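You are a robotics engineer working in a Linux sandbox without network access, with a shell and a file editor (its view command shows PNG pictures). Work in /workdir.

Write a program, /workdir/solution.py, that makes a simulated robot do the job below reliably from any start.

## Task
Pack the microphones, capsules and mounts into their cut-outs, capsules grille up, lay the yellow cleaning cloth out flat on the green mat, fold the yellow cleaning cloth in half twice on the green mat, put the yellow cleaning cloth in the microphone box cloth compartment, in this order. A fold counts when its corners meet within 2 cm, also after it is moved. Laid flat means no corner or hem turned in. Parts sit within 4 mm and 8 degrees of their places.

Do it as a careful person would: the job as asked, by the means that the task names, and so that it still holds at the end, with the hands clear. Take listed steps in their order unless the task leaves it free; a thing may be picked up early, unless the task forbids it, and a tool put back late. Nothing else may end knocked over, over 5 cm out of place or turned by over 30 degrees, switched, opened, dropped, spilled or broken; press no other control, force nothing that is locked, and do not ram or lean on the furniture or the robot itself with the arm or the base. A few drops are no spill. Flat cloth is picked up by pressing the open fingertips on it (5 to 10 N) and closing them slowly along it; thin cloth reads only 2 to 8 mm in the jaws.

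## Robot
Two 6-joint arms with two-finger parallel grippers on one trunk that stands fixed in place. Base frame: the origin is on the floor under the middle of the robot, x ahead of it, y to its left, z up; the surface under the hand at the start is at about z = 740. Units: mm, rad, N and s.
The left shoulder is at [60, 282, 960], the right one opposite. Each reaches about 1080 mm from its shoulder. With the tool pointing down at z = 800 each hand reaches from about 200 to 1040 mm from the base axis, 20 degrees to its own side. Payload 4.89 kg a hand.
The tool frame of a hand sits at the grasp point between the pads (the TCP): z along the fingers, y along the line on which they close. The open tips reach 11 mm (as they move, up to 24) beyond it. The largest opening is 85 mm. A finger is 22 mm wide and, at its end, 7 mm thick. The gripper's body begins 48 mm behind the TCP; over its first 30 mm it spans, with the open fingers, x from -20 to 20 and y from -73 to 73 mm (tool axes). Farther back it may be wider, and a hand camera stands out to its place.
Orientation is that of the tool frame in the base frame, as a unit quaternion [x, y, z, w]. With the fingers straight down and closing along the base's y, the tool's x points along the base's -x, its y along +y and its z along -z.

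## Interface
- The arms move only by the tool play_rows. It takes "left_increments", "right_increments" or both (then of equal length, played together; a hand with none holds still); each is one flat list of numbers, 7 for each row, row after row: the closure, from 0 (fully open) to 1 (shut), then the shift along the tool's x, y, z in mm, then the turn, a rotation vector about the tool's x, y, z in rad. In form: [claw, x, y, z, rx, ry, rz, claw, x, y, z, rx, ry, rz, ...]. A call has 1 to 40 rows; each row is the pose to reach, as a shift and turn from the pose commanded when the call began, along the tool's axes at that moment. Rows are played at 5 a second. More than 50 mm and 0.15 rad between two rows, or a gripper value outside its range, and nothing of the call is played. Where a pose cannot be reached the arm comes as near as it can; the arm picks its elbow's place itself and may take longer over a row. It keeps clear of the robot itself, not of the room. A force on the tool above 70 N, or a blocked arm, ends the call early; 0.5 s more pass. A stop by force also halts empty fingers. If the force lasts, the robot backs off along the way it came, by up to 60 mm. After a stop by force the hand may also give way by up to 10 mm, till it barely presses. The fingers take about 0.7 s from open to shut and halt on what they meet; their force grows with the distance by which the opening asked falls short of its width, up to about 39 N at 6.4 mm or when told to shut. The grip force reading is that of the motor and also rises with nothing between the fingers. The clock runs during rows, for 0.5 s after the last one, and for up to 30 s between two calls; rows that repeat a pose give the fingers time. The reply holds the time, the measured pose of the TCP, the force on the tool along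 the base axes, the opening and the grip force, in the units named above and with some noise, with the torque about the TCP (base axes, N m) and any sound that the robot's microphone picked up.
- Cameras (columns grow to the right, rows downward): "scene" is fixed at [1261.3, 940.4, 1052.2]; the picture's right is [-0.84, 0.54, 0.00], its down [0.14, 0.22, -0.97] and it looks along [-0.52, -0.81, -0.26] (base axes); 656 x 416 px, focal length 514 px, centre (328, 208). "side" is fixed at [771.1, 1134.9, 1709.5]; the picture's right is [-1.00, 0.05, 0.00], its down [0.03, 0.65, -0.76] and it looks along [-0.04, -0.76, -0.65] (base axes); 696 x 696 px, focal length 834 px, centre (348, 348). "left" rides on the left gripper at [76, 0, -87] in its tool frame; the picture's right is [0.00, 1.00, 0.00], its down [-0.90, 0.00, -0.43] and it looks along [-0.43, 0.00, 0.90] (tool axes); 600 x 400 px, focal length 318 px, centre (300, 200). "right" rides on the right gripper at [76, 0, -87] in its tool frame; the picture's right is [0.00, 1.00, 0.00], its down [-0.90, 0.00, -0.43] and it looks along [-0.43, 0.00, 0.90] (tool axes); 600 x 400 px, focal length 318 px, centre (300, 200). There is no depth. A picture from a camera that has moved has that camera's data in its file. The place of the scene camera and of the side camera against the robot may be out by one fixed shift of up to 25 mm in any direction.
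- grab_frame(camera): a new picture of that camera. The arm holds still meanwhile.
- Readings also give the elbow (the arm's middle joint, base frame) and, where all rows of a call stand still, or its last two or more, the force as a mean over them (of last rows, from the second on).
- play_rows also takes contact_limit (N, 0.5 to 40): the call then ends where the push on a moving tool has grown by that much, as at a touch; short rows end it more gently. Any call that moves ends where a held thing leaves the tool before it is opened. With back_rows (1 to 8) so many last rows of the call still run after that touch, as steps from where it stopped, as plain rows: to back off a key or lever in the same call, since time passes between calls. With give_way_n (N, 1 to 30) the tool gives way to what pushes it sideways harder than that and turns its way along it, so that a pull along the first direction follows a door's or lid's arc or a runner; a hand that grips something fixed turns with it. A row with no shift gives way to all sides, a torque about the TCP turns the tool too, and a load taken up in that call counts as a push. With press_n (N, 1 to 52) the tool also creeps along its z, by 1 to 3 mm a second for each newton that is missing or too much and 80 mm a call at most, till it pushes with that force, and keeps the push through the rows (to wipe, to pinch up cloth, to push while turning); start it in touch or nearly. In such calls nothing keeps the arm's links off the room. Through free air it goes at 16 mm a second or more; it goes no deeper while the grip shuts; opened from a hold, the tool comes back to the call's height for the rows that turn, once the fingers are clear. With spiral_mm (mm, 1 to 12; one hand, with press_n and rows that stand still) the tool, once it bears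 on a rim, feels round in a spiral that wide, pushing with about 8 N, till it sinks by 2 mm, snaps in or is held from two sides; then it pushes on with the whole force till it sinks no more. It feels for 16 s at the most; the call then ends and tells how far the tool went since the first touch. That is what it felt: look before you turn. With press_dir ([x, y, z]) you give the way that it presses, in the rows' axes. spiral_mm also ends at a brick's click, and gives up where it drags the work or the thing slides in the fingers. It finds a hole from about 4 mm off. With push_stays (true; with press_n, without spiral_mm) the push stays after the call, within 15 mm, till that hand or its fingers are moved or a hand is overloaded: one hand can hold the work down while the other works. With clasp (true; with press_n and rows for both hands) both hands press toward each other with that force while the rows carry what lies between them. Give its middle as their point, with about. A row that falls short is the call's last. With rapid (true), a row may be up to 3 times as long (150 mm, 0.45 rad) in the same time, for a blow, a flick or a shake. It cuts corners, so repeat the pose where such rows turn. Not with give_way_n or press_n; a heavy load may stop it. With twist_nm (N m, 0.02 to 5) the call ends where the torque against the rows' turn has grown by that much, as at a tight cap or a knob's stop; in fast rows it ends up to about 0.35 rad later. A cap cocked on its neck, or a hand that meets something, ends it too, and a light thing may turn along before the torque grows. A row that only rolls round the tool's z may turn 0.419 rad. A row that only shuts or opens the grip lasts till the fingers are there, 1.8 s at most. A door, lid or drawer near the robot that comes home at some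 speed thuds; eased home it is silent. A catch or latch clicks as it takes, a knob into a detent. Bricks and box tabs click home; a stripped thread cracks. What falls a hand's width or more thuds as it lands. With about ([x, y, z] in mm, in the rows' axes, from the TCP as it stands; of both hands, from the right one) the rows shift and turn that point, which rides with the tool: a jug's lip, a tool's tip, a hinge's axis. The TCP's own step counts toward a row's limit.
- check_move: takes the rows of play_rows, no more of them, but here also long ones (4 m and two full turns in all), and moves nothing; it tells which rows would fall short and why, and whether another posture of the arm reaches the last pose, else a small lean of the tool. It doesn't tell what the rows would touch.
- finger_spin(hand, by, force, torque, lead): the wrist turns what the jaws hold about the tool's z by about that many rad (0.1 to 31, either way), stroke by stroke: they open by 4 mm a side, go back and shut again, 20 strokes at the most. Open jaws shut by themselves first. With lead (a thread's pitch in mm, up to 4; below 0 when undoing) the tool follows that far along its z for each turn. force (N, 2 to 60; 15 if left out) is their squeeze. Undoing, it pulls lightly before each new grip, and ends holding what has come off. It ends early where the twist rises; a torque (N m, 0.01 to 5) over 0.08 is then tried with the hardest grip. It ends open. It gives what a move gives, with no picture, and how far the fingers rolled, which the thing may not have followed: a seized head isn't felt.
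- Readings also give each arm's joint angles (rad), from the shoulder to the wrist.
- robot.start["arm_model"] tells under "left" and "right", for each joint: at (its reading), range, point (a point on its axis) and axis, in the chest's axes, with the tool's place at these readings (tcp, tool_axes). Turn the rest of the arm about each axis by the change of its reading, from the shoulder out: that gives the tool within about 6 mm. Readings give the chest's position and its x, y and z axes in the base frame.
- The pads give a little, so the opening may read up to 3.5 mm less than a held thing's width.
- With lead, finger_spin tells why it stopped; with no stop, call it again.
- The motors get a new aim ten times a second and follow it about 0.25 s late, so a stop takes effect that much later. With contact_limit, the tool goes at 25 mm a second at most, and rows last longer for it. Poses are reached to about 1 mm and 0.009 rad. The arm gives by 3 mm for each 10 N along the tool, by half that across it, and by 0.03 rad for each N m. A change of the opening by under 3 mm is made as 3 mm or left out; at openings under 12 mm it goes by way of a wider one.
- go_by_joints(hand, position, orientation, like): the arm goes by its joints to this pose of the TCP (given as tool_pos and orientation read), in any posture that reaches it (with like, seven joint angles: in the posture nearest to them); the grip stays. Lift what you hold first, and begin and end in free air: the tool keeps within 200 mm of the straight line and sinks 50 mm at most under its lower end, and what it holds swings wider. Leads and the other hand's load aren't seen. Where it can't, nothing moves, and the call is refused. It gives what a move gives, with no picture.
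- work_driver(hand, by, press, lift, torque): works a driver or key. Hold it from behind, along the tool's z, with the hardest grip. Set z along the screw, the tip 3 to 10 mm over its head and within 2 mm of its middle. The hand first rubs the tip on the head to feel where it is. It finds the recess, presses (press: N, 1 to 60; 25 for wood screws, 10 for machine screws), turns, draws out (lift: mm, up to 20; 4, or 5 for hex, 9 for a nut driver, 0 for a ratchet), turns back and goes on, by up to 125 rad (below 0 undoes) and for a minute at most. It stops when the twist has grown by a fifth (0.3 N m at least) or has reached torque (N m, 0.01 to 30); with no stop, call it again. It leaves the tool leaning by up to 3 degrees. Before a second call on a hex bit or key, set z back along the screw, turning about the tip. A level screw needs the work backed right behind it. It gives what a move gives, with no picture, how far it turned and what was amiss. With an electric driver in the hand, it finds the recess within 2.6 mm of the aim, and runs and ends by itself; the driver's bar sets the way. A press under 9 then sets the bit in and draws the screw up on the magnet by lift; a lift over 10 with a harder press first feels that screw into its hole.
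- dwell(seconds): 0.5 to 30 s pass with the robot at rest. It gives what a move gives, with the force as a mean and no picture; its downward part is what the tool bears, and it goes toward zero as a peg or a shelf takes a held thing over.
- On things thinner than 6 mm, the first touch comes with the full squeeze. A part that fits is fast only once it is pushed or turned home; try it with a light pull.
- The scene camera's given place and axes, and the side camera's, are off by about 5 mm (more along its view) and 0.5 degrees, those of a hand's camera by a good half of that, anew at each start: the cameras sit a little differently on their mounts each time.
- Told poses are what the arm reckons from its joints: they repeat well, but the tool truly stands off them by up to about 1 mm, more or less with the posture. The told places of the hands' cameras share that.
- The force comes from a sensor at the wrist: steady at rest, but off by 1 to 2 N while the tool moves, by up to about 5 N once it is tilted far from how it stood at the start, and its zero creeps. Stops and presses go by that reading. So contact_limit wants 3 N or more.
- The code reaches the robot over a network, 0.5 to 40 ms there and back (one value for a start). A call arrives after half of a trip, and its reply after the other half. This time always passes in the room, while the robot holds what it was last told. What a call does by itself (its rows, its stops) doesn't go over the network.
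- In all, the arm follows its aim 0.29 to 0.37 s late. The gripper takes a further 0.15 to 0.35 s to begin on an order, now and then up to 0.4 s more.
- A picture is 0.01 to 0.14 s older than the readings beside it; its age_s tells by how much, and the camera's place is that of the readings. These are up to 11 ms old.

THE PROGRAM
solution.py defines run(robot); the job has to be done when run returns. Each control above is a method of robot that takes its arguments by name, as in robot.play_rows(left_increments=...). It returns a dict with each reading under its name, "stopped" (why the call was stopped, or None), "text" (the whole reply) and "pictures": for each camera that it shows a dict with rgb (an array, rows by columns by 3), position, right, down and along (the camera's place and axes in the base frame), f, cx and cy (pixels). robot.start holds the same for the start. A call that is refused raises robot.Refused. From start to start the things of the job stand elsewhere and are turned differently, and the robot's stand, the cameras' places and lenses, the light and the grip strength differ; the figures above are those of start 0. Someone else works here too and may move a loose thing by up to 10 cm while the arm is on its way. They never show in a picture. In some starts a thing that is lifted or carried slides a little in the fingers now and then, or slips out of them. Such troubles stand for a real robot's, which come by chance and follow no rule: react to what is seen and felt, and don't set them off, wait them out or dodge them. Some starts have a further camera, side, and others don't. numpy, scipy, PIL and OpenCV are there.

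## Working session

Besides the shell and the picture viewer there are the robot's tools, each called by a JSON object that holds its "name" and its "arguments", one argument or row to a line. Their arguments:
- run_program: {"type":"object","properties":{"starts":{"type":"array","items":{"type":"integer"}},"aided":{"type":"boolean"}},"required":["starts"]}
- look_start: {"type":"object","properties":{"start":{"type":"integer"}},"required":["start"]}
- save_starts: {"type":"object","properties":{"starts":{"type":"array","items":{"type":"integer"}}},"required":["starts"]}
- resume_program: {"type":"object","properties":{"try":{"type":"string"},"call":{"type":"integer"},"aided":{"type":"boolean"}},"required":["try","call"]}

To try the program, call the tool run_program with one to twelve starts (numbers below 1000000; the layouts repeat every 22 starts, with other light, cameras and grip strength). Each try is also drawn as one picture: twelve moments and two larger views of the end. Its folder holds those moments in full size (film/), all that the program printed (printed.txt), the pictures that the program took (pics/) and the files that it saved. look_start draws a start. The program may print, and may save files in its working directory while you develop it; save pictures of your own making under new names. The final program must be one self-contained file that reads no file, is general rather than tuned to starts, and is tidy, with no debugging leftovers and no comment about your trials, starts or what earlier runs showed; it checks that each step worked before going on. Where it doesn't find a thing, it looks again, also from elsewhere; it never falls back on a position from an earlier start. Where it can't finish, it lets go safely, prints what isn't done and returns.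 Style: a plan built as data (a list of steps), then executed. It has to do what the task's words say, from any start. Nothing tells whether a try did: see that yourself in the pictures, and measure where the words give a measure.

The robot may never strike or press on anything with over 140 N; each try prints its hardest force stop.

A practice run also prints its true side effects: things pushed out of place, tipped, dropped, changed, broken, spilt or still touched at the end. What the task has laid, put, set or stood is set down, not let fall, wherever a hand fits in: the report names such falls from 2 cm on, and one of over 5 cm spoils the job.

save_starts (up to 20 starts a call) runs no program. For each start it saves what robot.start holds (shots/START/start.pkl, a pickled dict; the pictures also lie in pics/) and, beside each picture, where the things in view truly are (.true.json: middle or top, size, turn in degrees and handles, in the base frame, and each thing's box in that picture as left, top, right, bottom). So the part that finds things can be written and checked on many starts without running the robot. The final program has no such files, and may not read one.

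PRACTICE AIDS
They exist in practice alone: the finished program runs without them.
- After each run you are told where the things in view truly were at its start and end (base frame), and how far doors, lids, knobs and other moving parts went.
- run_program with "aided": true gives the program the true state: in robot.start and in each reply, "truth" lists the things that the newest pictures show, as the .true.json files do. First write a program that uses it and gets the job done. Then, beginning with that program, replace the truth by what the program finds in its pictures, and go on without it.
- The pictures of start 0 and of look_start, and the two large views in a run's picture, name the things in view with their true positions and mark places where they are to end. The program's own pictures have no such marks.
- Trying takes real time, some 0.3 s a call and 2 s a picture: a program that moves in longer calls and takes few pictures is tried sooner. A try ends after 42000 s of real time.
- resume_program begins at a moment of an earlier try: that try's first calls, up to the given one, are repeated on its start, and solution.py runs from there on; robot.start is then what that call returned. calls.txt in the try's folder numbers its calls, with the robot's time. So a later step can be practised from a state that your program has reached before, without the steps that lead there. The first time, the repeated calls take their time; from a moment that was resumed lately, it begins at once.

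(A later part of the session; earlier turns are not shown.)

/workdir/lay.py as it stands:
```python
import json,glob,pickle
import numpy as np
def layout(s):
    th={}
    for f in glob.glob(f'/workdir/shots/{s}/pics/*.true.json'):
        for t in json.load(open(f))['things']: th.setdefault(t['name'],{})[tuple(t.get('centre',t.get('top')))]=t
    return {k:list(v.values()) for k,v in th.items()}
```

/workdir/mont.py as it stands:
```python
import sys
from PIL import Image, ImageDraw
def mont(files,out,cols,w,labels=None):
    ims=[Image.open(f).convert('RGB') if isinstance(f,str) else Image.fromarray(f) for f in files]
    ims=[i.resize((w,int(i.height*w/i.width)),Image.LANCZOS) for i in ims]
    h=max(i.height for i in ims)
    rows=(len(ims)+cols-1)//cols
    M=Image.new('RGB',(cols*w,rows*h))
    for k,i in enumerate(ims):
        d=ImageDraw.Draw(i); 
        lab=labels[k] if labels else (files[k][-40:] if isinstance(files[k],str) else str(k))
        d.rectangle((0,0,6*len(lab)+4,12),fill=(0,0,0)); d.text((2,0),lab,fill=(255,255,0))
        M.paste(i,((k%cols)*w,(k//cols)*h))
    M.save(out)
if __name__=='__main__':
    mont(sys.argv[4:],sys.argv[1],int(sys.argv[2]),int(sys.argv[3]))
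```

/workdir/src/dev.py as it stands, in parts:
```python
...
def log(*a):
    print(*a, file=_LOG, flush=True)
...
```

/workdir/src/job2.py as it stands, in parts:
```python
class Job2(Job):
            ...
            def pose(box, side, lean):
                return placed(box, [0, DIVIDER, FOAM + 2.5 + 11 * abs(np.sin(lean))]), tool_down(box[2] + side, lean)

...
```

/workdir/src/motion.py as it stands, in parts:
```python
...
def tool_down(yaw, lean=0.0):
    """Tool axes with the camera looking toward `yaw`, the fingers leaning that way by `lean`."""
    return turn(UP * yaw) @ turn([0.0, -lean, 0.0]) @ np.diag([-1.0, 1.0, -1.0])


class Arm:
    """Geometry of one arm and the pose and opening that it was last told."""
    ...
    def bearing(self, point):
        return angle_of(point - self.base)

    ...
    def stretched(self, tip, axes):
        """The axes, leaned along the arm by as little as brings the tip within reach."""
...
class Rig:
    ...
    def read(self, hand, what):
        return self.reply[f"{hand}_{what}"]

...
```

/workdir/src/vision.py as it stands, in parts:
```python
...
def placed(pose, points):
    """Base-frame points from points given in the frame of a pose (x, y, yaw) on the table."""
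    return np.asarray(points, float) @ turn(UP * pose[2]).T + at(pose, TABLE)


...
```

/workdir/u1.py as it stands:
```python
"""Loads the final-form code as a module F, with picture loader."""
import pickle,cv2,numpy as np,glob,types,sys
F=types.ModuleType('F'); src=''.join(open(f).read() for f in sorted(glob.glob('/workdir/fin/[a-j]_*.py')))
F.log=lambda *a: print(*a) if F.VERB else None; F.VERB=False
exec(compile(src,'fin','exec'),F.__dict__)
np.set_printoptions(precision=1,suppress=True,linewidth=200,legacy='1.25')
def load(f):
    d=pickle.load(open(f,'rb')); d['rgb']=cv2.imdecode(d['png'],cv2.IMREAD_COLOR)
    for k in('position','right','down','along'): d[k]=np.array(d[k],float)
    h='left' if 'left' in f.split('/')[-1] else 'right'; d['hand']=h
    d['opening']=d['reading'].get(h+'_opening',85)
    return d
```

View /workdir/v/b.jpg

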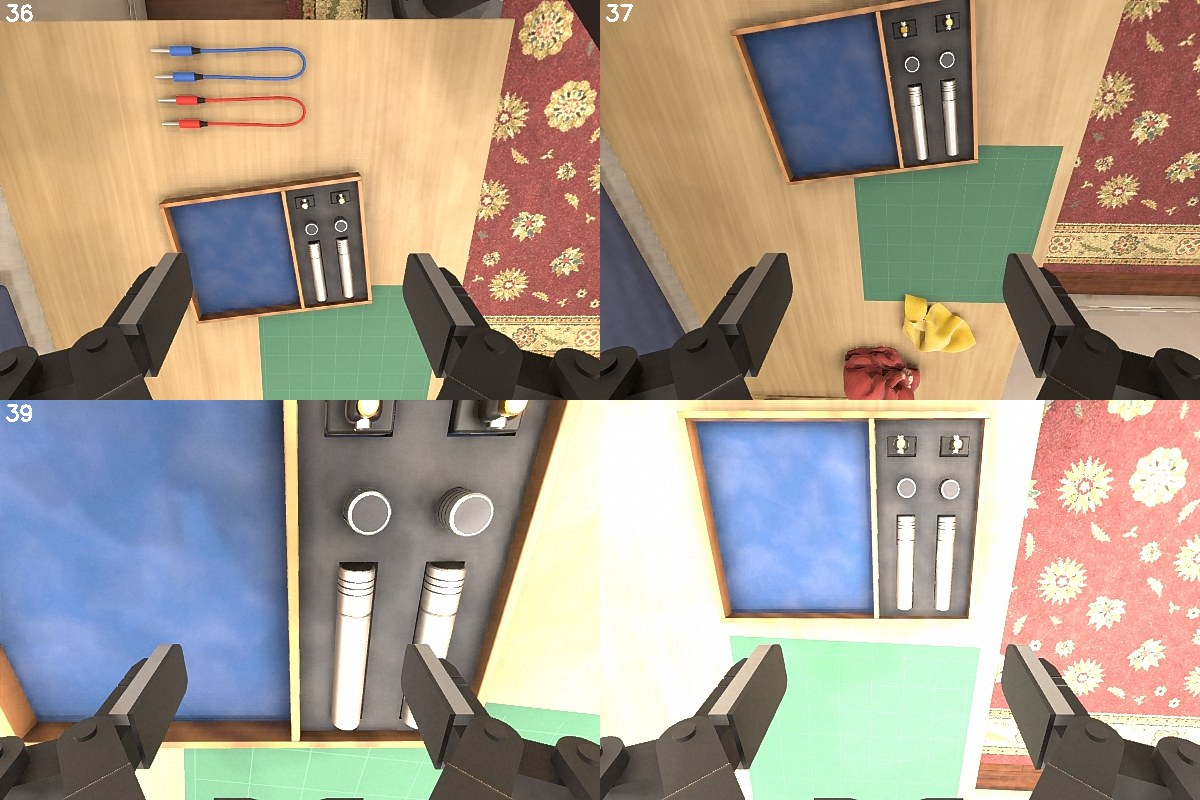

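```bash
cd /workdir && cat w3.py; for s in 2305 2298 2292; do echo == $s; awk '/STEP fold it in/,0' runs/048_start$s/log.txt | grep -E "^(PEEK|STAGE|DRIFT|EDGE|POSES|STOW)" | tail -22 | sed -E "s/'(open|top|spread|area|t)': [0-9.]+, //g; s/\.0//g" | cut -c1-260; done
```

```text
"""w3.py cols RUN:s:p ... contrast-enhanced top views of open cloth, far side up"""
from u1 import *
from lay import layout
from t7 import matpose
from mont import mont
ims=[];labs=[]
for a in sys.argv[2:]:
    r,s,ks=a.split(':'); m=matpose(layout(int(s)%22))
    for k in map(int,ks.split(',')):
        p=load(glob.glob(f'runs/{r}_start{s}/p{k:03d}_*.pkl')[0]); p['opening']=85
        c=[t for t in p['truth'] if t['name']=='yellow cleaning cloth'][0]; cs=np.array(c['own_corners'],float)
        mid=np.array(c.get('centre') or c.get('middle'),float)
        ch=F.Chart(p,np.r_[mid[:2],m[2]],175,2,.8); im=ch.rgb; y=ch.shows('yellow'); md=np.median(im[y],0); im=np.ascontiguousarray(np.clip((im-md)*2.5+md*.8,0,255).astype(np.uint8))
        for i,q in enumerate(ch.cell(cs)): cv2.circle(im,tuple(q.round().astype(int).tolist()),2,(255,0,0),-1)
        ims.append(np.ascontiguousarray(im.transpose(1,0,2)[::-1,::-1])); labs.append(f"{s}:{k} {c['lies_open']} top{c['top_z']-740:.0f}")
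mont(ims,'v/a.jpg',int(sys.argv[1]),ims[0].shape[1],labs)
== 2305
POSES [0.22, 0.15]
STAGE {'name': 'fold1', 'pic': 59, 'true': [[-233, -51, -11], [56, -44, 1], [54, -41, 10], [-234, -44, 3]], 'spread3': 290, 'quad': [[-232, -190], [62, -189], [63, -40], [-230, -41]], 'gaps': [2, 2.3, 2.4, 1.4]}
POSES [0.34, 0.5]
EDGE [(1.9, 27), (2.4, 12.4)]
PEEK gripped 60 [[-230, -53, 17], [56, -44, 1], [54, -41, 10], [-231, -43, 19]] sp 287 [[-220, -53, 7], [-221, -178, 7]] [1.9, 2.4]
PEEK laid 61 [[-81, -53, 139], [56, -44, 1], [54, -41, 10], [-81, -43, 139]] sp 195 [[-81, -52, 124], [-81, -177, 125]] [1.9, 1.9]
DRIFT [-1 -4]
PEEK gripped 63 [[-81, -53, 139], [56, -44, 1], [54, -41, 10], [-81, -43, 139]] sp 195 [[-81, -52, 124], [-81, -177, 125]] [1.9, 1.9]
PEEK laid 64 [[51, -56, 26], [55, -40, 1], [53, -41, 2], [51, -46, 25]] sp 30 [[45, -56, 12], [46, -181, 13]] [1.9, 2.4]
STAGE {'name': 'fold2', 'pic': 65, 'true': [[64, -52, 7], [54, -41, 1], [53, -41, 2], [63, -45, 1]], 'spread3': 17, 'quad': [[-86, -192], [65, -193], [67, -42], [-80, -42]], 'gaps': [1.8, 3.4, 9.4, 0.1]}
POSES [0.12]
STAGE {'name': 'fold2', 'pic': 66, 'true': [[-161, -29, 7], [-172, -38, 1], [-172, -39, 2], [-168, -29, 1]], 'spread3': 16, 'quad': [[-173, -177], [-25, -182], [-22, -30], [-173, -27]], 'gaps': [2.9, 0.5, 3, 7.7]}
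POSES [0.19, 0.15]
STAGE {'name': 'fold2', 'pic': 67, 'true': [[-235, -44, -8], [-219, -50, -27], [-231, -51, -23], [-230, -41, -17]], 'spread3': 25, 'quad': [[-238, -189], [-95, -190], [-97, -39], [-235, -40]], 'gaps': [3.7, 0.9, 2, 3.1]}
POSES [0.27, 0.21]
STOW -4 180 -0.5
EDGE [(2.4, 26.2), (4.1, 22.1)]
PEEK gripped 69 [[-238, -51, 25], [-239, -53, -18], [-231, -53, 17], [-238, -44, 25]] sp 44 [[-220, -54, 7], [-219, -176, 7]] [2.4, 4.1]
PEEK laid 70 [[-105, -289, 44], [-48, -402, 8], [-101, -289, 34], [-105, -280, 44]] sp 139 [[-94, -292, 22], [-103, -413, 22]] [2.4, 3.5]
STOWED [150.6 150.2] -23.2 0.98
STAGE {'name': 'stowed', 'pic': 71, 'true': [[-116, -285, 17], [-47, -402, 9], [-114, -285, 9], [-117, -280, 9]], 'spread3': 141}
== 2298
POSES [0.22, 0.15]
STAGE {'name': 'fold1', 'pic': 59, 'true': [[-232, -43, 0], [-236, -48, -7], [58, -43, 1], [55, -43, 4]], 'spread3': 294, 'quad': [[-230, -188], [62, -190], [61, -41], [-234, -42]], 'gaps': [4.6, 1, 3.8, 3]}
POSES [0.26, 0.5]
EDGE [(2.1, 39.9), (2.1, 39.2)]
PEEK gripped 60 [[-229, -45, 17], [-233, -52, 20], [54, -47, 1], [53, -45, 4]] sp 288 [[-219, -54, 7], [-221, -176, 7]] [2.1, 2.1]
PEEK laid 61 [[-80, -44, 137], [-80, -51, 144], [54, -47, 1], [53, -45, 3]] sp 196 [[-81, -53, 125], [-83, -177, 123]] [2.1, 2.1]
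DRIFT [-5 -4]
PEEK gripped 63 [[-81, -45, 137], [-81, -52, 144], [54, -47, 1], [53, -45, 3]] sp 197 [[-81, -53, 125], [-83, -177, 123]] [2.1, 2.1]
PEEK laid 64 [[46, -49, 24], [48, -56, 31], [53, -46, 0], [52, -46, 8]] sp 33 [[41, -57, 10], [37, -182, 13]] [2.1, 2.1]
STAGE {'name': 'fold2', 'pic': 65, 'true': [[63, -46, 2], [67, -54, 10], [51, -45, 1], [51, -44, 4]], 'spread3': 20, 'quad': [[-81, -193], [68, -192], [68, -45], [-80, -41]], 'gaps': [0.1, 1.9, 5.1, 0.2]}
POSES [0.12]
STAGE {'name': 'fold2', 'pic': 66, 'true': [[-169, -30, 2], [-162, -28, 11], [-170, -42, 1], [-172, -42, 3]], 'spread3': 20, 'quad': [[-172, -176], [-21, -176], [-24, -24], [-170, -28]], 'gaps': [0.8, -0.8, 2.9, 4.1]}
POSES [0.19, 0.15]
STAGE {'name': 'fold2', 'pic': 67, 'true': [[-238, -50, -17], [-239, -45, -3], [-231, -64, -24], [-234, -65, -23]], 'spread3': 29, 'quad': [[-245, -194], [-97, -195], [-99, -43], [-236, -47]], 'gaps': [4.4, 1.2, 3.6, -0.8]}
POSES [0.17, 0.38]
STOW 92 180 0.5
EDGE [(2.9, 28.7), (3.9, 12.9)]
PEEK gripped 69 [[-237, -55, 24], [-234, -49, 23], [-217, -69, 6], [-236, -70, 24]] sp 32 [[-218, -61, 7], [-220, -180, 7]] [2.9, 3.9]
PEEK laid 70 [[-104, -424, 44], [-112, -421, 41], [-89, -409, 20], [-89, -422, 43]] sp 34 [[-100, -411, 22], [19, -407, 22]] [2.9, 3.9]
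STOWED [149.4 154.5] -16.5 0.99
STAGE {'name': 'stowed', 'pic': 71, 'true': [[-107, -442, 9], [-115, -436, 16], [-89, -442, 9], [-91, -443, 12]], 'spread3': 27}
== 2292
STAGE {'name': 'fold1', 'pic': 48, 'true': [[-235, -39, -6], [60, -57, 1], [59, -48, 2], [-229, -40, 1]], 'spread3': 296, 'quad': [[-234, -187], [57, -198], [61, -48], [-229, -40]], 'gaps': [2.2, 1.2, 1.7, 1.4]}
POSES [0.19, 0.15]
STAGE {'name': 'fold1', 'pic': 49, 'true': [[-238, -40, -8], [58, -55, 1], [57, -47, 2], [-233, -40, -1]], 'spread3': 296, 'quad': [[-232, -187], [56, -196], [58, -46], [-231, -41]], 'gaps': [2.5, 0.7, 1.5, 2.2]}
POSES [0.34, 0.5]
EDGE [(2, 27.8), (2, 26.7)]
PEEK gripped 50 [[-232, -41, 18], [57, -56, 1], [56, -47, 2], [-228, -42, 15]] sp 290 [[-220, -53, 7], [-221, -175, 7]] [2, 2]
PEEK laid 51 [[-83, -43, 140], [57, -56, 1], [57, -48, 2], [-82, -44, 134]] sp 198 [[-82, -55, 124], [-87, -179, 119]] [2, 2]
DRIFT [-2 -3]
PEEK gripped 53 [[-83, -43, 140], [57, -56, 1], [57, -48, 2], [-82, -44, 134]] sp 198 [[-82, -55, 124], [-87, -179, 119]] [2, 2]
PEEK laid 54 [[51, -45, 27], [57, -56, 1], [56, -47, 7], [49, -47, 22]] sp 29 [[44, -58, 12], [34, -184, 13]] [2, 2]
STAGE {'name': 'fold2', 'pic': 55, 'true': [[67, -45, 2], [57, -55, 1], [56, -47, 2], [65, -47, 1]], 'spread3': 15, 'quad': [[-79, -193], [64, -196], [68, -44], [-78, -44]], 'gaps': [-0.2, 0.8, 2.5, 1.3]}
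POSES [0.12]
STAGE {'name': 'fold2', 'pic': 56, 'true': [[-172, -26, 2], [-161, -38, 1], [-169, -39, 2], [-170, -29, 1]], 'spread3': 16, 'quad': [[-169, -175], [-21, -175], [-19, -30], [-171, -27]], 'gaps': [1.7, -1.2, 2.1, 1.7]}
POSES [0.22, 0.15]
STAGE {'name': 'fold2', 'pic': 57, 'true': [[-243, -44, -12], [-232, -57, -9], [-240, -57, -11], [-242, -48, -11]], 'spread3': 17, 'quad': [[-241, -191], [-96, -192], [-94, -46], [-242, -45]], 'gaps': [1.4, -0.7, 3, 4.3]}
POSES [0.18, 0.34]
STOW 92 0 0.5
EDGE [(2.4, 43.2), (3.6, 16.3)]
PEEK gripped 59 [[-240, -46, 28], [-231, -62, 18], [-237, -62, 25], [-238, -49, 26]] sp 21 [[-218, -59, 7], [-220, -177, 7]] [2.4, 3.6]
PEEK laid 60 [[-6, -417, 47], [12, -411, 36], [12, -415, 44], [-1, -417, 45]] sp 22 [[7, -403, 22], [125, -400, 22]] [2.4, 3.6]
STOWED [148.5 153.3] -18.9 0.99
STAGE {'name': 'stowed', 'pic': 61, 'true': [[-11, -431, 9], [9, -426, 9], [6, -429, 10], [-8, -431, 9]], 'spread3': 20}
```

```bash
cd /workdir && cat > x3.py <<'E'
import sys,glob,re,ast,numpy as np
np.set_printoptions(precision=0,suppress=True,linewidth=250,legacy='1.25')
def pk(l): return np.array(ast.literal_eval(l[l.index('[['):l.index(']]')+2]))
D=[]
for run in sys.argv[1:]:
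  for d in sorted(glob.glob(f'/workdir/runs/{run}_*')):
    L=open(d+'/log.txt').read().split('\n')
    for i,l in enumerate(L):
        if l.startswith('STEP fold it in'):
            before=None; laid=None; dr=''; gr=None
            for m in L[i+1:]:
                if m.startswith('STEP'): break
                if m.startswith('DRIFT'): dr=m[6:]
                if m.startswith('PEEK gripped') and gr is None: gr=pk(m)
                if m.startswith('PEEK laid'): laid=pk(m); tips=np.array(ast.literal_eval(m[m.rindex('[['):m.rindex(']]')+2]))
                if m.startswith('STAGE'):
                    s=eval(m[6:],{'np':np})
                    if s['name']=='fold1': before=s
                    elif s['name']=='fold2' and before and laid is not None:
                        b=np.array(before['true']); a=np.array(s['true']); o=np.argsort(b[:,0]); near,far=o[:2],o[2:]
                        q=np.array(before['quad']); q2=np.array(s['quad'])
                        off=a[near].mean(0)-a[far].mean(0); D.append(off)
                        print(d[-13:-10],d[-4:],'near',b[near,0]-q[3,0],b[near,1]-q[3,1],'far',b[far,0]-q[2,0],b[far,1]-q[2,1],'moved',(a[far]-b[far]).mean(0)[:2],'drift',dr,'| off',off[:2],'top',a[near,0]-a[far,0].mean(),a[near,1]-a[far,1].mean(),'tipx',tips[0,0]-q[2,0],'corner-tip',a[near,0].mean()-tips[0,0],'len',q[2,0]-q[3,0],'newfar',q2[2,0]-q[2,0],q2[1,0]-q[1,0],'sp',s['spread'])
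                        break
D=np.array(D); print(D.mean(0).round(1).tolist(),D.std(0).round(1).tolist())
E
python3 x3.py 043 044 045 046 047; python3 x3.py 048
```

```text
048 2288 near [-5.  0.] [-6. -2.] far [-10.  -3.] [-3. -1.] moved [-4.  0.] drift [-4  0] | off [9. 1.] top [9. 9.] [0. 2.] tipx -25.0 corner-tip 23.0 len 298.0 newfar 0.0 6.0 sp 13.0
048 2289 near [-5. -4.] [-7. -7.] far [-2. -1.] [-3.  1.] moved [ 0. -2.] drift [-3 -3] | off [ 6. -8.] top [6. 6.] [-8. -8.] tipx -16.0 corner-tip 21.0 len 288.0 newfar 9.0 -8.0 sp 10.0
048 2292 near [-7. -2.] [1. 1.] far [-1.  0.] [-1. -9.] moved [-1.  0.] drift [-2 -3] | off [10.  5.] top [10.  8.] [6. 4.] tipx -14.0 corner-tip 22.0 len 289.0 newfar 10.0 8.0 sp 15.0
048 2294 near [-1.  2.] [ -1. -10.] far [-8. -2.] [-3. -5.] moved [-2.  1.] drift [-2 -1] | off [ 4. -4.] top [6. 2.] [ 2. -9.] tipx -16.0 corner-tip 14.0 len 295.0 newfar -1.0 20.0 sp 12.0
048 2295 near [-3.  4.] [-3.  1.] far [-5.  2.] [-3. -4.] moved [0. 0.] drift [-1 -2] | off [2. 2.] top [3. 0.] [2. 4.] tipx -14.0 corner-tip 14.5 len 294.0 newfar 4.0 -1.0 sp 6.0
048 2298 near [-2.  2.] [-6. -1.] far [-6. -3.] [-2. -2.] moved [-6. -2.] drift [-5 -4] | off [14. -6.] top [16. 12.] [-10.  -2.] tipx -20.0 corner-tip 24.0 len 295.0 newfar 7.0 6.0 sp 18.0
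048 2300 near [-4.  3.] [-6. -4.] far [-3. -3.] [-1.  0.] moved [-8. -4.] drift [-6 -7] | off [ 5. -4.] top [6. 4.] [-8. -2.] tipx -26.0 corner-tip 20.5 len 296.0 newfar -5.0 2.0 sp 10.0
048 2302 near [-5. -4.] [-10.  -6.] far [-7. -6.] [-4. -9.] moved [3. 2.] drift [-1 -3] | off [3. 0.] top [2. 4.] [-1.  2.] tipx -20.0 corner-tip 19.5 len 293.0 newfar 3.0 3.0 sp 5.0
048 2305 near [-4. -3.] [ -3. -10.] far [-9. -7.] [-1. -4.] moved [-2.  2.] drift [-1 -4] | off [10. -8.] top [10. 10.] [ -4. -11.] tipx -18.0 corner-tip 18.5 len 293.0 newfar 4.0 3.0 sp 16.0
048 2307 near [-4. -3.] [-3. -9.] far [-6. -6.] [-3. -4.] moved [-0.  0.] drift [-3 -2] | off [8. 0.] top [10.  6.] [ 2. -2.] tipx -19.0 corner-tip 20.5 len 291.0 newfar 4.0 7.0 sp 10.0
[7.0, -2.0, 2.9] [3.6, 4.3, 1.6]Traceback (most recent call last):
  File "/workdir/x3.py", line 7, in <module>
    L=open(d+'/log.txt').read().split('\n')
      ~~~~^^^^^^^^^^^^^^
FileNotFoundError: [Errno 2] No such file or directory: '/workdir/runs/043_start0/log.txt'
```

```bash
cd /workdir && cat > x4.py <<'E'
import sys,glob,re,ast,numpy as np
np.set_printoptions(precision=0,suppress=True,linewidth=250,legacy='1.25')
def pk(l): return np.array(ast.literal_eval(l[l.index('[['):l.index(']]')+2]))
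sp=lambda c: int(np.linalg.norm(c[:,None,:2]-c[:,:2],axis=2).max().round())
sp3=lambda c: int(np.linalg.norm(c[:,None]-c,axis=2).max().round())
f=lambda c: ' '.join('%d,%d,%d'%tuple(p) for p in c)
for run in sys.argv[1:]:
  for d in sorted(glob.glob(f'/workdir/runs/{run}_*')):
    L=open(d+'/log.txt').read().split('\n'); last=None
    edge=[float(l.split()[1]) for l in L if l.startswith('edge') and 'None' not in l]
    for i,l in enumerate(L):
        if l.startswith('STAGE'): last=eval(l[6:],{'np':np})
        if l.startswith('STEP put'):
            flat=np.array(last['true']); print(d[-13:-10],d[-4:],'edge',edge,'turned sp',sp(flat),sp3(flat))
            for m in L[i+1:]:
                if m.startswith('STEP'): break
                if m.startswith('STAGE'):
                    s=eval(m[6:],{'np':np}); c=np.array(s['true'])
                    if s['name']=='fold2': print('    jut ',f(c),'| quad',s['quad'][3],s['quad'][0])
                    else: print('    end ',f(c-[*c.mean(0)[:2],0]),'sp',sp(c),sp3(c))
                if m.startswith('PEEK gripped'): print('    grip',f(pk(m)),m[m.rindex('[['):])
E
python3 x4.py 046 047 048
```

```text
048 2288 edge [-214.0] turned sp 13 14
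    jut  -233,-46,-22 -239,-41,-16 -241,-44,-16 -232,-53,-22 | quad [-235.0, -41.0] [-240.0, -192.0]
    grip -236,-46,22 -238,-44,25 -240,-46,28 -234,-54,20 [[-220.0, -55.0, 7.0], [-219.0, -178.0, 7.0]] [3.1, 4.0]
    end  1,0,9 0,3,10 -2,1,12 1,-6,9 sp 10 10
048 2289 edge [-215.0] turned sp 10 12
    jut  -231,-46,-26 -227,-41,-20 -234,-43,-17 -221,-47,-29 | quad [-228.0, -38.0] [-241.0, -185.0]
    grip -234,-46,15 -240,-46,21 -237,-47,30 -229,-49,10 [[-220.0, -52.0, 7.0], [-222.0, -171.0, 7.0]] [11.3, 3.9]
    end  0,-2,10 -5,5,9 -2,2,18 8,-5,9 sp 18 18
048 2292 edge [-214.0] turned sp 16 16
    jut  -243,-44,-12 -232,-57,-9 -240,-57,-11 -242,-48,-11 | quad [-242.0, -45.0] [-241.0, -191.0]
    grip -240,-46,28 -231,-62,18 -237,-62,25 -238,-49,26 [[-218.0, -59.0, 7.0], [-220.0, -177.0, 7.0]] [2.4, 3.6]
    end  -10,-1,9 10,3,9 7,0,10 -7,-1,9 sp 21 21
048 2295 edge [-213.0] turned sp 5 8
    jut  -240,-43,-12 -233,-48,-20 -236,-43,-15 -238,-45,-17 | quad [-238.0, -41.0] [-237.0, -186.0]
    grip -236,-45,26 -231,-48,20 -232,-43,21 -235,-47,24 [[-217.0, -55.0, 7.0], [-219.0, -173.0, 7.0]] [3.2, 4.1]
    end  0,1,18 -1,-4,11 1,2,12 -1,1,12 sp 7 9
048 2298 edge [-214.0] turned sp 17 19
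    jut  -238,-50,-17 -239,-45,-3 -231,-64,-24 -234,-65,-23 | quad [-236.0, -47.0] [-245.0, -194.0]
    grip -237,-55,24 -234,-49,23 -217,-69,6 -236,-70,24 [[-218.0, -61.0, 7.0], [-220.0, -180.0, 7.0]] [2.9, 3.9]
    end  -6,-1,9 -14,4,16 11,-1,9 9,-2,12 sp 27 28
048 2300 edge [-214.0] turned sp 11 14
    jut  -229,-46,-23 -231,-43,-20 -235,-42,-11 -222,-46,-26 | quad [-235.0, -41.0] [-239.0, -186.0]
    grip -227,-45,14 -228,-40,16 -228,-41,17 -223,-47,10 [[-219.0, -55.0, 7.0], [-221.0, -172.0, 7.0]] [2.6, 11.2]
    end  3,0,10 -4,0,9 -2,0,13 3,1,9 sp 7 7
048 2302 edge [-214.0] turned sp 6 9
    jut  -233,-46,-17 -236,-41,-14 -235,-43,-10 -227,-46,-19 | quad [-233.0, -41.0] [-241.0, -186.0]
    grip -235,-48,22 -237,-43,25 -237,-49,26 -232,-47,19 [[-218.0, -55.0, 7.0], [-220.0, -172.0, 7.0]] [3.2, 4.8]
    end  1,0,13 -4,0,13 1,0,16 1,2,9 sp 7 8
048 2305 edge [-214.0] turned sp 15 16
    jut  -235,-44,-8 -219,-50,-27 -231,-51,-23 -230,-41,-17 | quad [-235.0, -40.0] [-238.0, -189.0]
    grip -238,-51,25 -239,-53,-18 -231,-53,17 -238,-44,25 [[-220.0, -54.0, 7.0], [-219.0, -176.0, 7.0]] [2.4, 4.1]
    end  -17,28,17 51,-89,9 -15,28,9 -18,33,9 sp 141 141
048 2307 edge [-213.0] turned sp 10 10
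    jut  -237,-50,-12 -237,-42,-14 -238,-45,-7 -231,-49,-16 | quad [-238.0, -39.0] [-239.0, -188.0]
    grip -233,-51,20 -236,-43,23 -234,-47,23 -231,-50,18 [[-217.0, -53.0, 7.0], [-220.0, -174.0, 7.0]] [3.1, 4.1]
    end  3,0,10 -4,-1,9 -1,0,14 3,1,9 sp 8 8
```

```bash
cd /workdir && python3 w3.py 5 048:2308:52,53,54,55,56,57,58,59,60,61,62,63,64,65,66; grep -E "^(SPREAD|WIDTH|MEET)" runs/048_start2308/log.txt | cut -c1-150 | sed -n 5,30p
```

```text
SPREAD 1 87 [([119.0, -174.0], 0.78, 45), ([-165.0, -189.0], 1.0, -45)]
WIDTH 217 [2.0, 2.0]
SPREAD 1 90 [([138.0, -183.0], 0.97, 45), ([-160.0, -182.0], 0.06, -45)]
WIDTH 227 [2.0, 1.7]
SPREAD 1 90 [([135.0, -168.0], 1.0, 45), ([-156.0, -170.0], 0.06, -45)]
WIDTH 227 [2.0, 1.7]
SPREAD 1 87 [([143.0, -163.0], 0.01, 45), ([-154.0, -176.0], 0.05, -45)]
WIDTH 248 [0.7, 1.7]
SPREAD 1 87 [([118.0, -163.0], 0.92, 45), ([-156.0, -179.0], 0.11, -45)]
WIDTH 213 [2.0, 1.7]
SPREAD 1 86 [([135.0, -160.0], 0.0, 45), ([-158.0, -178.0], 0.03, -45)]
WIDTH 227 [2.0, 1.7]
SPREAD 1 89 [([135.0, -167.0], 0.94, 45), ([-159.0, -170.0], 0.48, -45)]
WIDTH 215 [2.0, 1.7]
SPREAD 1 81 [([143.0, -159.0], 0.91, 45), ([-128.0, -200.0], 0.98, -45)]
WIDTH 215 [2.0, 1.7]
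SPREAD 1 90 [([142.0, -193.0], 1.0, 45), ([-152.0, -194.0], 0.03, -45)]
WIDTH 224 [2.0, 1.7]
SPREAD 1 89 [([122.0, -164.0], 0.05, 45), ([-157.0, -170.0], 0.12, -45)]
WIDTH 212 [2.4, 1.7]
SPREAD 1 88 [([134.0, -157.0], 1.0, 45), ([-156.0, -168.0], 0.37, -45)]
WIDTH 225 [2.0, 1.7]
SPREAD 1 84 [([144.0, -164.0], 0.0, 22), ([-126.0, -192.0], 0.96, -45)]
WIDTH 202 [2.0, 2.0]
SPREAD 1 -1 [([127.0, 87.0], 0.37, 45), ([133.0, -197.0], 0.61, -45)]
WIDTH 212 [2.0, 2.0]
```

View /workdir/v/a.jpg

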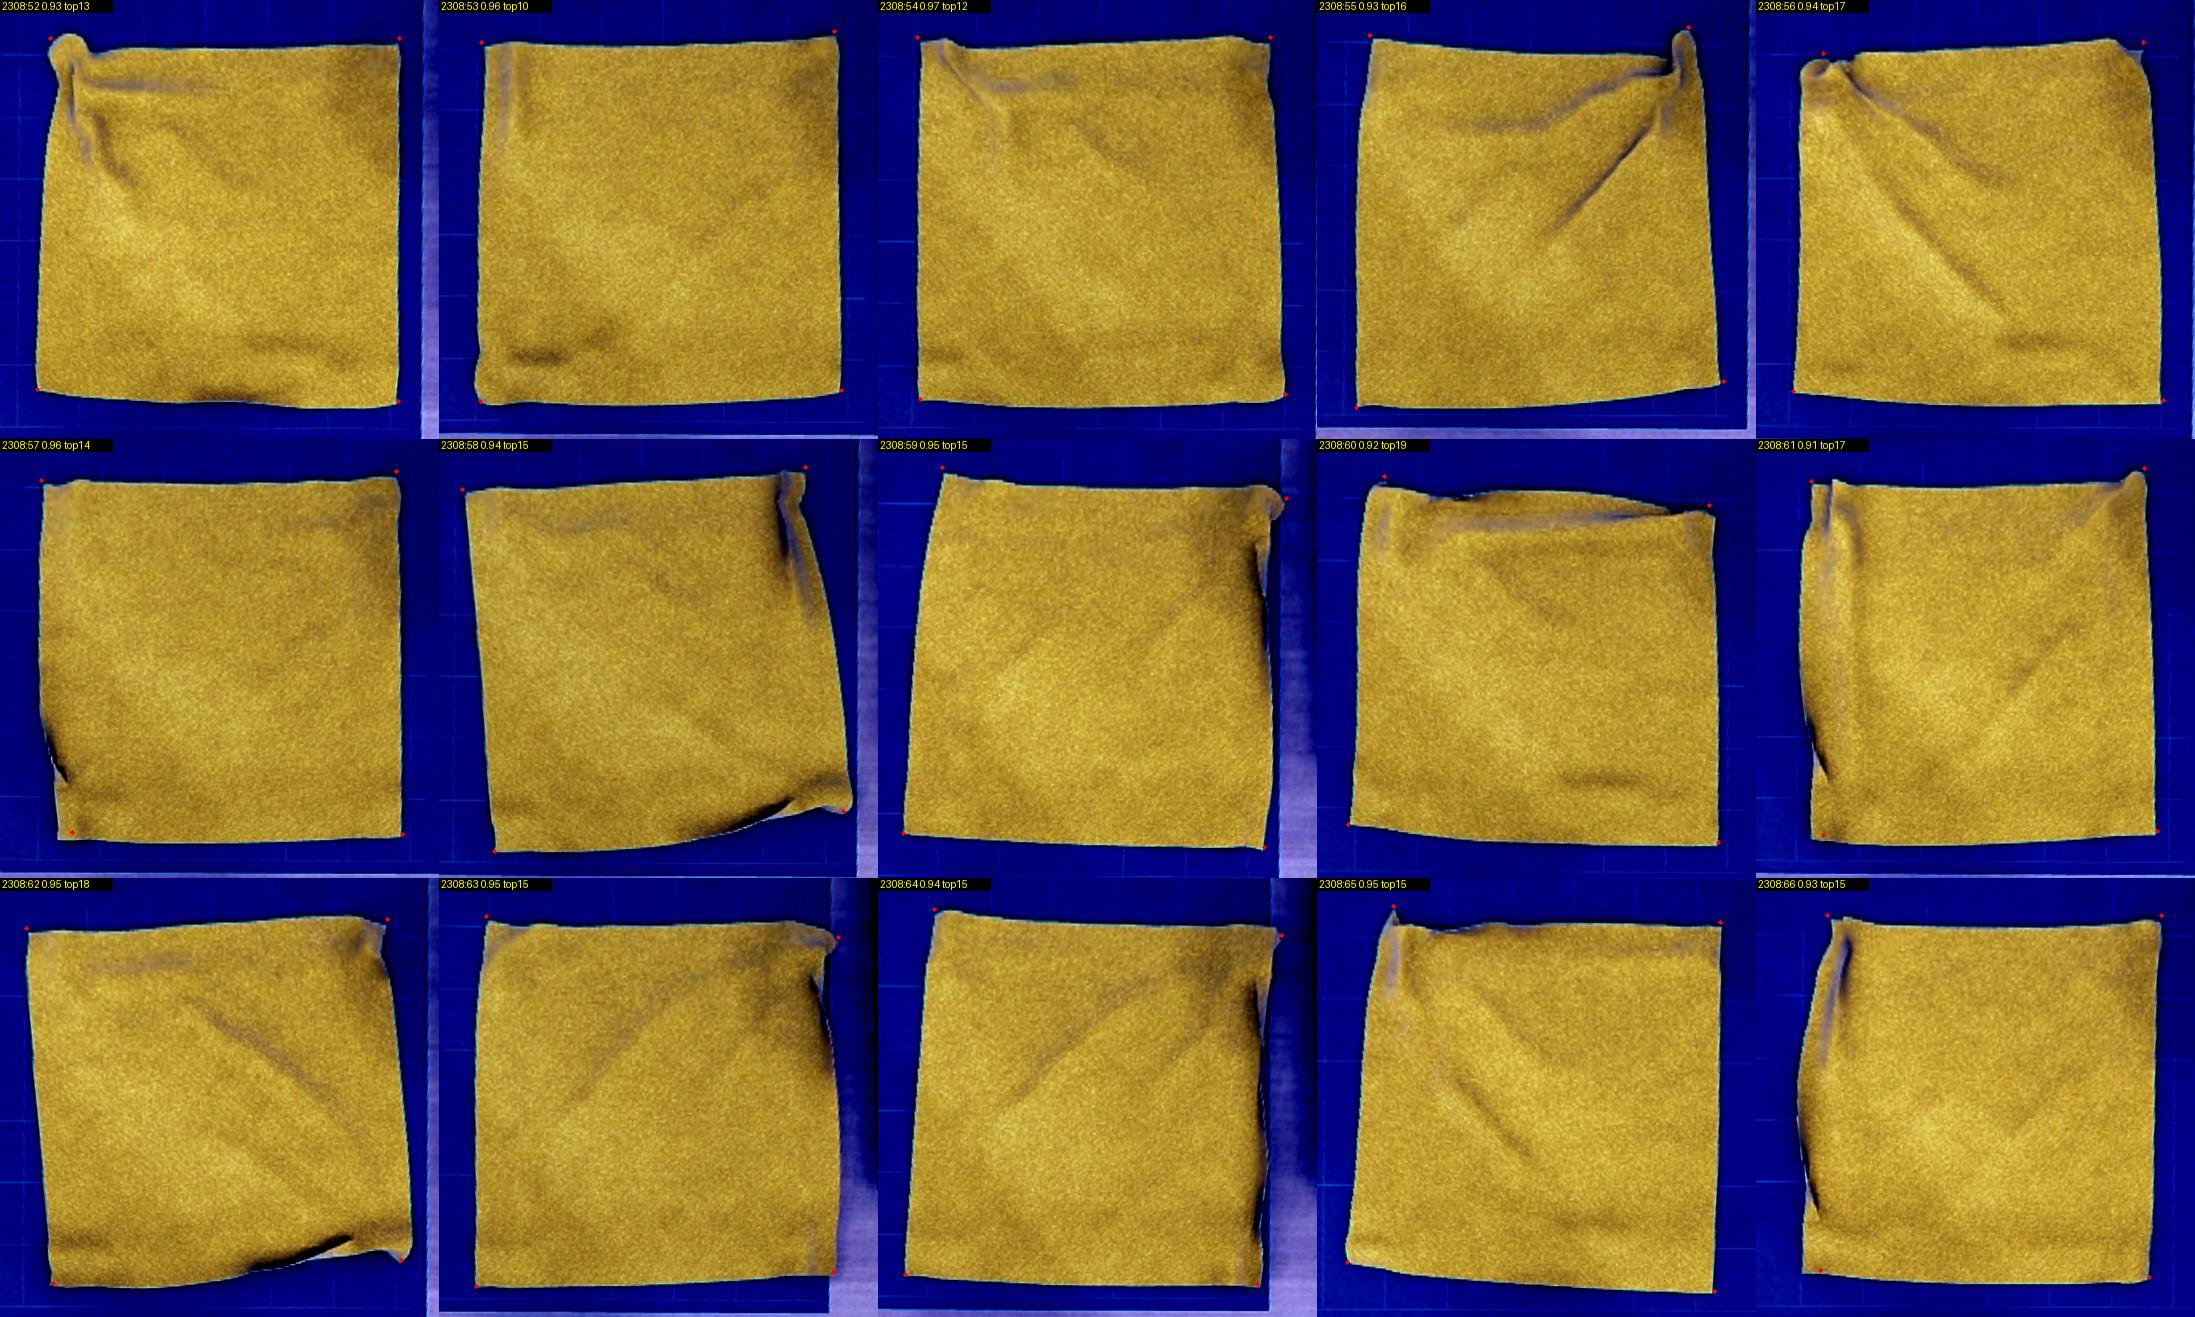

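```bash
cd /workdir && cat > x5.py <<'E'
import sys,glob,re,ast,numpy as np
np.set_printoptions(precision=0,suppress=True,linewidth=250,legacy='1.25')
R=[]
for d in sorted(glob.glob('/workdir/runs/04[4-8]_*')):
    try: L=open(d+'/log.txt').read().split('\n')
    except: continue
    last=None
    for i,l in enumerate(L):
        if l.startswith('STAGE'): last=eval(l[6:],{'np':np})
        if l.startswith('STEP fold the cloth in half') and last and 'quad' in last:
            c=np.array(last['true']); q=np.array(last['quad']); order=[np.linalg.norm(c[:,:2]-p,axis=1).argmin() for p in q]; c=c[order]
            nxt=next((eval(m[6:],{'np':np}) for m in L[i:] if m.startswith('STAGE')),None)
            if not nxt or nxt['name']!='fold1' or len(set(order))<4: continue
            t=np.array(nxt['true'])[order]
            def shear(q):
                a=(q[3]+q[2]-q[0]-q[1])[:2]; a/=np.linalg.norm(a); b=(q[1]+q[2]-q[0]-q[3])[:2]/2; return a@b, (q[1]-q[0])[:2]@a,(q[2]-q[3])[:2]@a
            a=(t[0]+t[1]-t[2]-t[3])[:2]; a/=np.linalg.norm(a); n=np.array([-a[1],a[0]])
            sh=[(t[1]-t[0])[:2]@a,(t[2]-t[3])[:2]@a]; ac=[(t[1]-t[0])[:2]@n,(t[2]-t[3])[:2]@n]
            m=next((m for m in L[i:] if m.startswith('MEASURED')),'')
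            print(d[-13:-10],d[-4:],'shear seen',np.array(shear(q)),'true',np.array(shear(c)),'| along',np.array(sh),'across',np.array(ac),m[9:])
            R.append([shear(q)[0],shear(c)[0],np.mean(sh),np.mean(ac)])
R=np.array(R); R=R[(abs(R[:,2:])<25).all(1)]
np.set_printoptions(precision=2); print(R.mean(0),R.std(0)); print(np.corrcoef(R.T)); print(np.polyfit(R[:,0],R[:,2],1))
E
python3 x5.py; cat fake6.py | head -70
```

```text
045 2267 shear seen [2. 1. 4.] true [-5. -4. -6.] | along [-1.  5.] across [11.  5.] [-2.3 -0.1 -0.2  1.4] [1.1, 11.7, 3.7, 3.9]
045 2269 shear seen [-1. -3.  1.] true [3. 2. 4.] | along [-6. -4.] across [32.  3.] [ 1.6 -3.1  0.4  0.7] [1.7, 0.5, 2.4, 3.1]
045 2274 shear seen [-3. -1. -4.] true [-4. -5. -4.] | along [-2.  2.] across [ 3. -1.] [ 4.4 -1.4  3.9 -0.2] [1.9, 1.0, 5.2, 4.1]
045 2275 shear seen [-10.  -0. -19.] true [-15.   0. -31.] | along [-5.  2.] across [1. 3.] [ 3.5 -1.4 -0.6  2. ] [3.3, 0.2, 1.9, 6.7]
045 2276 shear seen [11.  8. 13.] true [ 7. 10.  4.] | along [-6. -1.] across [1. 1.] [ 2.4 -0.1  4.9  0.7] [3.0, -0.5, 4.2, 4.2]
045 2277 shear seen [3. 4. 1.] true [5. 7. 4.] | along [ -4. -10.] across [3. 1.] [ 3.7 -1.4  0.9 -0.4] [3.1, 1.0, 4.9, -0.3]
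045 2282 shear seen [-1.  0. -2.] true [-5. -2. -8.] | along [5. 8.] across [2. 1.] [1.6 1.5 2.7 2.4] [2.9, 2.1, 2.5, 7.8]
045 2283 shear seen [2. 3. 2.] true [11. 17.  5.] | along [-14.  -5.] across [0. 5.] [ 2.8 -1.   1.8  0.5] [0.3, 1.1, -0.7, 2.0]
045 2286 shear seen [ 1. 10. -8.] true [  0.  11. -11.] | along [-3.  5.] across [-1.  2.] [0.1 0.6 0.6 0.3] [4.6, -1.0, 5.7, 5.4]
045 2286 shear seen [-2.  0. -5.] true [-4.  1. -8.] | along [11. 14.] across [-1. 32.] [-0.3 -6.4  5.1 11.2] [1.1, -4.9, 0.6, 10.0]
045 2287 shear seen [ -7.   1. -15.] true [-22.  -8. -37.] | along [16. 30.] across [-0. 25.] [ 2.1 -9.6 13.1 14.5] [3.6, -5.6, 2.8, 23.3]
048 2288 shear seen [-6. -8. -4.] true [-8. -9. -8.] | along [7. 7.] across [1. 4.] [-3.9  1.9  8.8  1.9] [2.4, 0.1, 4.4, 6.0]
048 2289 shear seen [-5. -6. -3.] true [-8. -7. -9.] | along [2. 2.] across [4. 0.] [ 1.6 -1.6 -1.2  1.5] [3.3, 1.8, -0.1, 4.2]
048 2292 shear seen [-4. -1. -7.] true [-11.  -7. -14.] | along [-2. 10.] across [11.  1.] [ 1.3  0.5 -3.1 -2.5] [0.7, 0.5, 0.4, 0.7]
048 2294 shear seen [5. 4. 6.] true [5. 4. 6.] | along [-6. -4.] across [3. 6.] [ 1.6  2.   2.6 -3.7] [11.9, 0.8, 6.5, 1.1]
048 2294 shear seen [-2. -3. -2.] true [-7. -5. -9.] | along [13. 10.] across [-0.  5.] [-7.3 -4.7 12.6  1.2] [0.8, -2.8, 4.9, 10.2]
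048 2295 shear seen [-5. -7. -2.] true [-10. -12.  -8.] | along [14. 18.] across [10. 10.] [-3.5 -6.2 11.1  0.3] [5.2, -1.3, 4.0, 8.7]
048 2295 shear seen [-4. -3. -6.] true [-12. -14. -10.] | along [8. 8.] across [-2.  3.] [ 4.9 -0.1 -3.1 -0.5] [2.1, 2.2, -2.2, 2.0]
048 2298 shear seen [ 1.  4. -3.] true [-3. -1. -6.] | along [-2.  6.] across [1. 6.] [ 5.  -0.2 -0.1 -0.9] [1.6, 1.7, 3.1, 2.2]
048 2300 shear seen [-7. -9. -6.] true [-12. -10. -14.] | along [-0.  8.] across [-2.  3.] [-1.   0.5  5.2  0.3] [-0.5, 2.0, 5.5, 6.2]
048 2302 shear seen [-0.  1. -1.] true [-5. -5. -4.] | along [-1.  2.] across [5. 5.] [-0.3  0.3  3.3 -0.8] [7.4, 1.6, 2.6, 5.9]
048 2305 shear seen [-5. -6. -4.] true [-4. -2. -5.] | along [-1.  5.] across [3. 8.] [0.9 0.3 4.7 2.2] [2.3, 2.2, 2.9, 5.5]
048 2307 shear seen [-6. -6. -5.] true [-4. -3. -5.] | along [0. 3.] across [2. 5.] [-0.8  0.4  1.8  2.8] [2.9, 1.2, 3.1, 5.8]
[-1.9  -4.64  3.18  4.74] [4.46 7.54 7.41 4.71]
[[ 1.    0.8  -0.52 -0.09]
 [ 0.8   1.   -0.77 -0.1 ]
 [-0.52 -0.77  1.    0.34]
 [-0.09 -0.1   0.34  1.  ]]
[-0.86  1.55]
"""Dry run of the final-form program on a painted world."""
from fake2 import *
import time,re
from multiprocessing import Pool
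def one(n):
    f=Fake2(int(n)); d=f'/tmp/f{n}'; os.makedirs(d,exist_ok=True); os.chdir(d); os.environ['W']='2.9'
    G={}; exec(compile(open('/workdir/solution.py').read(),'/workdir/solution.py','exec'),G); S,P,F,D=(G[k] for k in('Scene','Packer','Flattener','Folder'))
    def lb(j): j.box=f.box.copy(); j.errors['left']=np.zeros(6)
    def insp(j,a=0): f.box=j.box; return j.look('left',j.box,340)
    S.locate_box=lb; S.calibrate=lambda j,h:j.errors.setdefault(h,np.zeros(6)); S.inspect=insp; S.track_box=lambda j,p:True; P.pack=lambda j,a,b:None; P.check=lambda j:None; D.check_stowed=lambda j:None
    c=np.array(layout(n)['yellow cleaning cloth'][0]['own_corners'],float); heap=cv2.convexHull(np.float32(dv.within(f.mat,np.r_[c,[c[:3].mean(0)+[60,-10,0]]])[:,:2]))[:,0].astype(float)
    see=S.see_cloth; k=[0]; x0=-110 if n==15 else -170; y0=-184
    def ear(i):
        s=square(x0,y0,294,294); p=s[i]; return np.array([*s[:i],p+.1*(s[i-1]-p),p+.1*(s[(i+1)%4]-p),*s[i+1:]])
    polys=[heap,np.array([(x0+230,-205),(x0+260,-60),(x0+200,190),(x0+60,30)],float),ear(2),ear(0),ear(1),square(x0,y0,294,294),square(max(x0+140,-20)-150,-190,299,149),square(-239,-189,299,149),square(-89,-189,149,149),square(-173,-174,149,149),square(-240,-189,143,149)]
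    def see2(j,*a):
        f.poly=polys[min(k[0],10)]; k[0]+=1; return see(j,*a)
    S.see_cloth=see2
    pr=f.play_rows
    def pr2(**kw):
        st=None
        if kw.get('contact_limit')==3: kw['left_increments']=kw['left_increments'][:7*13]; st='touch'
        return dict(pr(**kw),stopped=st,left_grip_force=20,right_grip_force=20)
    f.play_rows=pr2; t=time.time()
    G['MOST_FAILURES']=1; G['run'](f); L=open('log.txt').read().split('\n'); out=[]
    for l in L:
        m=re.match(r'(SPREAD \S+ \S+|DRAW|FETCH \w+|POSES.*|STOW .*|edge.*|LOST.*|MEET.*|FAILED.*|Trace.*|  File.*|\w*Error.*|parking.*)',l)
        if m: out.append(m[1].replace('SPREAD ','S').replace('DRAPE True','D'))
    return f'{n} t={f.t:.0f} cpu={time.time()-t:.0f} '+'; '.join(out)[:600]
if __name__=='__main__':
    with Pool(2) as p:
        for r in p.imap(one,[int(a) for a in sys.argv[1:]] or range(22)): print(r,flush=True)
```

```bash
cd /workdir && cat > x6.py <<'E'
from u1 import *
import re
from scipy.spatial.transform import Rotation as Ro
# lean at which the far corners were let go, from the reach model
for s in (2288,2289,2298,2308):
    d=f'runs/048_start{s}'; p=load(d+'/p045_left.pkl'); st=pickle.load(open(f'shots/{s%22}/start.pkl','rb'))
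    m=[t for t in p['truth'] if t['name']=='green mat'][0]; pose=np.r_[m['top'][:2],np.radians(-45)]
    for h,y in(('left',75),('right',-150)):
        a=F.Arm(h,st); out=[]
        for x in(100,80,60,-140):
            pt=F.placed(pose,[x,y,3]); ax=a.stretched(pt,F.tool_down(0)); out.append(round(np.degrees(np.arccos(-ax[2,2]))))
        print(s%22,h,out,round(np.degrees(a.bearing(F.placed(pose,[100,y,3]))-pose[2])),end=' | ')
    print()
E
python3 x6.py; grep -A14 -m6 "^WIDTH" runs/048_start2308/log.txt | tail -15 | cut -c1-220; sed -n 1,30p runs/048_start2308/calls.txt | cut -c1-200 | head -8
```

```text
0 left [2, 0, 0, 0] 35 | 0 right [0, 0, 0, 0] 80 | 
1 left [0, 0, 0, 0] 39 | 1 right [9, 9, 9, 10] 83 | 
10 left [9, 5, 2, 0] 38 | 10 right [11, 10, 9, 9] 80 | 
WIDTH 248 [0.7, 1.7]
  #258 t=567.5 n=28 l [977.0, 228.7, 792.1] F[-0.5, 0.5, 0.5] o0.7 g16.6 r [811.2, 50.9, 792.6] F[0.1, -0.6, 0.8] o1.7 g23.3
  #259 t=568.9 n=3 l [982.2, 193.4, 769.1] F[-0.5, 1.0, 0.8] o0.7 g16.7 r [845.2, 42.6, 769.6] F[-0.3, -0.5, 2.6] o1.7 g22.6
  #260 t=570.4 n=4 l [995.0, 207.5, 769.9] F[-2.4, -1.3, 1.6] o0.7 g17.0 r [832.5, 29.8, 769.9] F[2.5, 1.8, 2.3] o1.7 g23.0
  #261 t=573.5 n=15 l [1010.4, 223.2, 764.7] F[-0.8, 0.0, 4.0] o48.3 g0.3 r [814.0, 13.9, 763.3] F[0.9, 0.8, 3.3] o48.3 g0.2
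  #262 t=575.9 n=4 l [1011.7, 222.5, 832.2] F[-0.6, 1.4, 0.3] o56.4 g0.1 r [814.6, 12.8, 832.0] F[0.3, 0.4, 0.1] o56.4 g0.0
  #263 t=580.6 n=20 l [770.5, 217.1, 1187.1] F[-0.1, 0.3, 0.1] o83.6 g0.0 r [402.0, -379.1, 1064.3] F[-0.2, 0.5, 0.0] o83.3 g0.1
  #264 pic p055 left [[806, 409, 741], [613, 187, 741], [833, 6, 743], [1009, 191, 741]] 0.93 756.0
STAGE {'name': 'look', 'pic': 55, 't': 580.6, 'true': [[-170.0, 113.0, 1.0], [-149.0, -180.0, 1.0], [135.0, -152.0, 3.0], [128.0, 103.0, 1.0]], 'open': 0.93, 'top': 16.0, 'spread': 404.0, 'spread3': 404.0, 'area': 0.973,
SPREAD 1 87 [([118.0, -163.0], 0.92, 45), ([-156.0, -179.0], 0.11, -45)]
  #265 t=586.2 n=19 l [806.1, 37.1, 767.1] F[0.1, 0.1, 0.8] o32.0 g0.1 r [635.5, 184.0, 767.4] F[-0.5, 0.0, -0.1] o32.0 g0.0
  #266 t=589.1 n=11 l [798.3, 44.9, 765.5] F[0.9, -1.3, 6.9] o8.8 g4.8 r [645.8, 178.7, 767.5] F[-2.6, 1.2, 8.9] o8.5 g1.1
  #267 t=594.8 n=1 l [797.5, 44.9, 766.4] F[-1.2, -0.3, 8.3] o2.7 g15.7 r [646.0, 178.5, 767.4] F[-1.8, 0.9, 8.5] o1.7 g16.5
  #268 t=596.1 n=3 l [797.1, 45.6, 775.1] F[-0.4, 0.6, 0.2] o2.0 g13.5 r [646.2, 177.7, 776.5] F[-0.5, -0.3, -0.6] o1.7 g16.9
PINCH 0 1 {'left': (2.0, 13.5, 0), 'right': (1.7, 16.9, 24)}
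1 2.3 s play_rows
2 2.4 s grab_frame
3 6.0 s play_rows
4 6.1 s grab_frame
5 10.3 s play_rows
6 10.3 s grab_frame
7 14.2 s play_rows
8 14.3 s grab_frameTraceback (most recent call last):
  File "/workdir/x6.py", line 6, in <module>
    d=f'runs/048_start{s}'; p=load(d+'/p045_left.pkl'); st=pickle.load(open(f'shots/{s%22}/start.pkl','rb'))
                              ~~~~^^^^^^^^^^^^^^^^^^^^
  File "/workdir/u1.py", line 8, in load
    d=pickle.load(open(f,'rb')); d['rgb']=cv2.imdecode(d['png'],cv2.IMREAD_COLOR)
                  ~~~~^^^^^^^^
FileNotFoundError: [Errno 2] No such file or directory: 'runs/048_start2308/p045_left.pkl'
```

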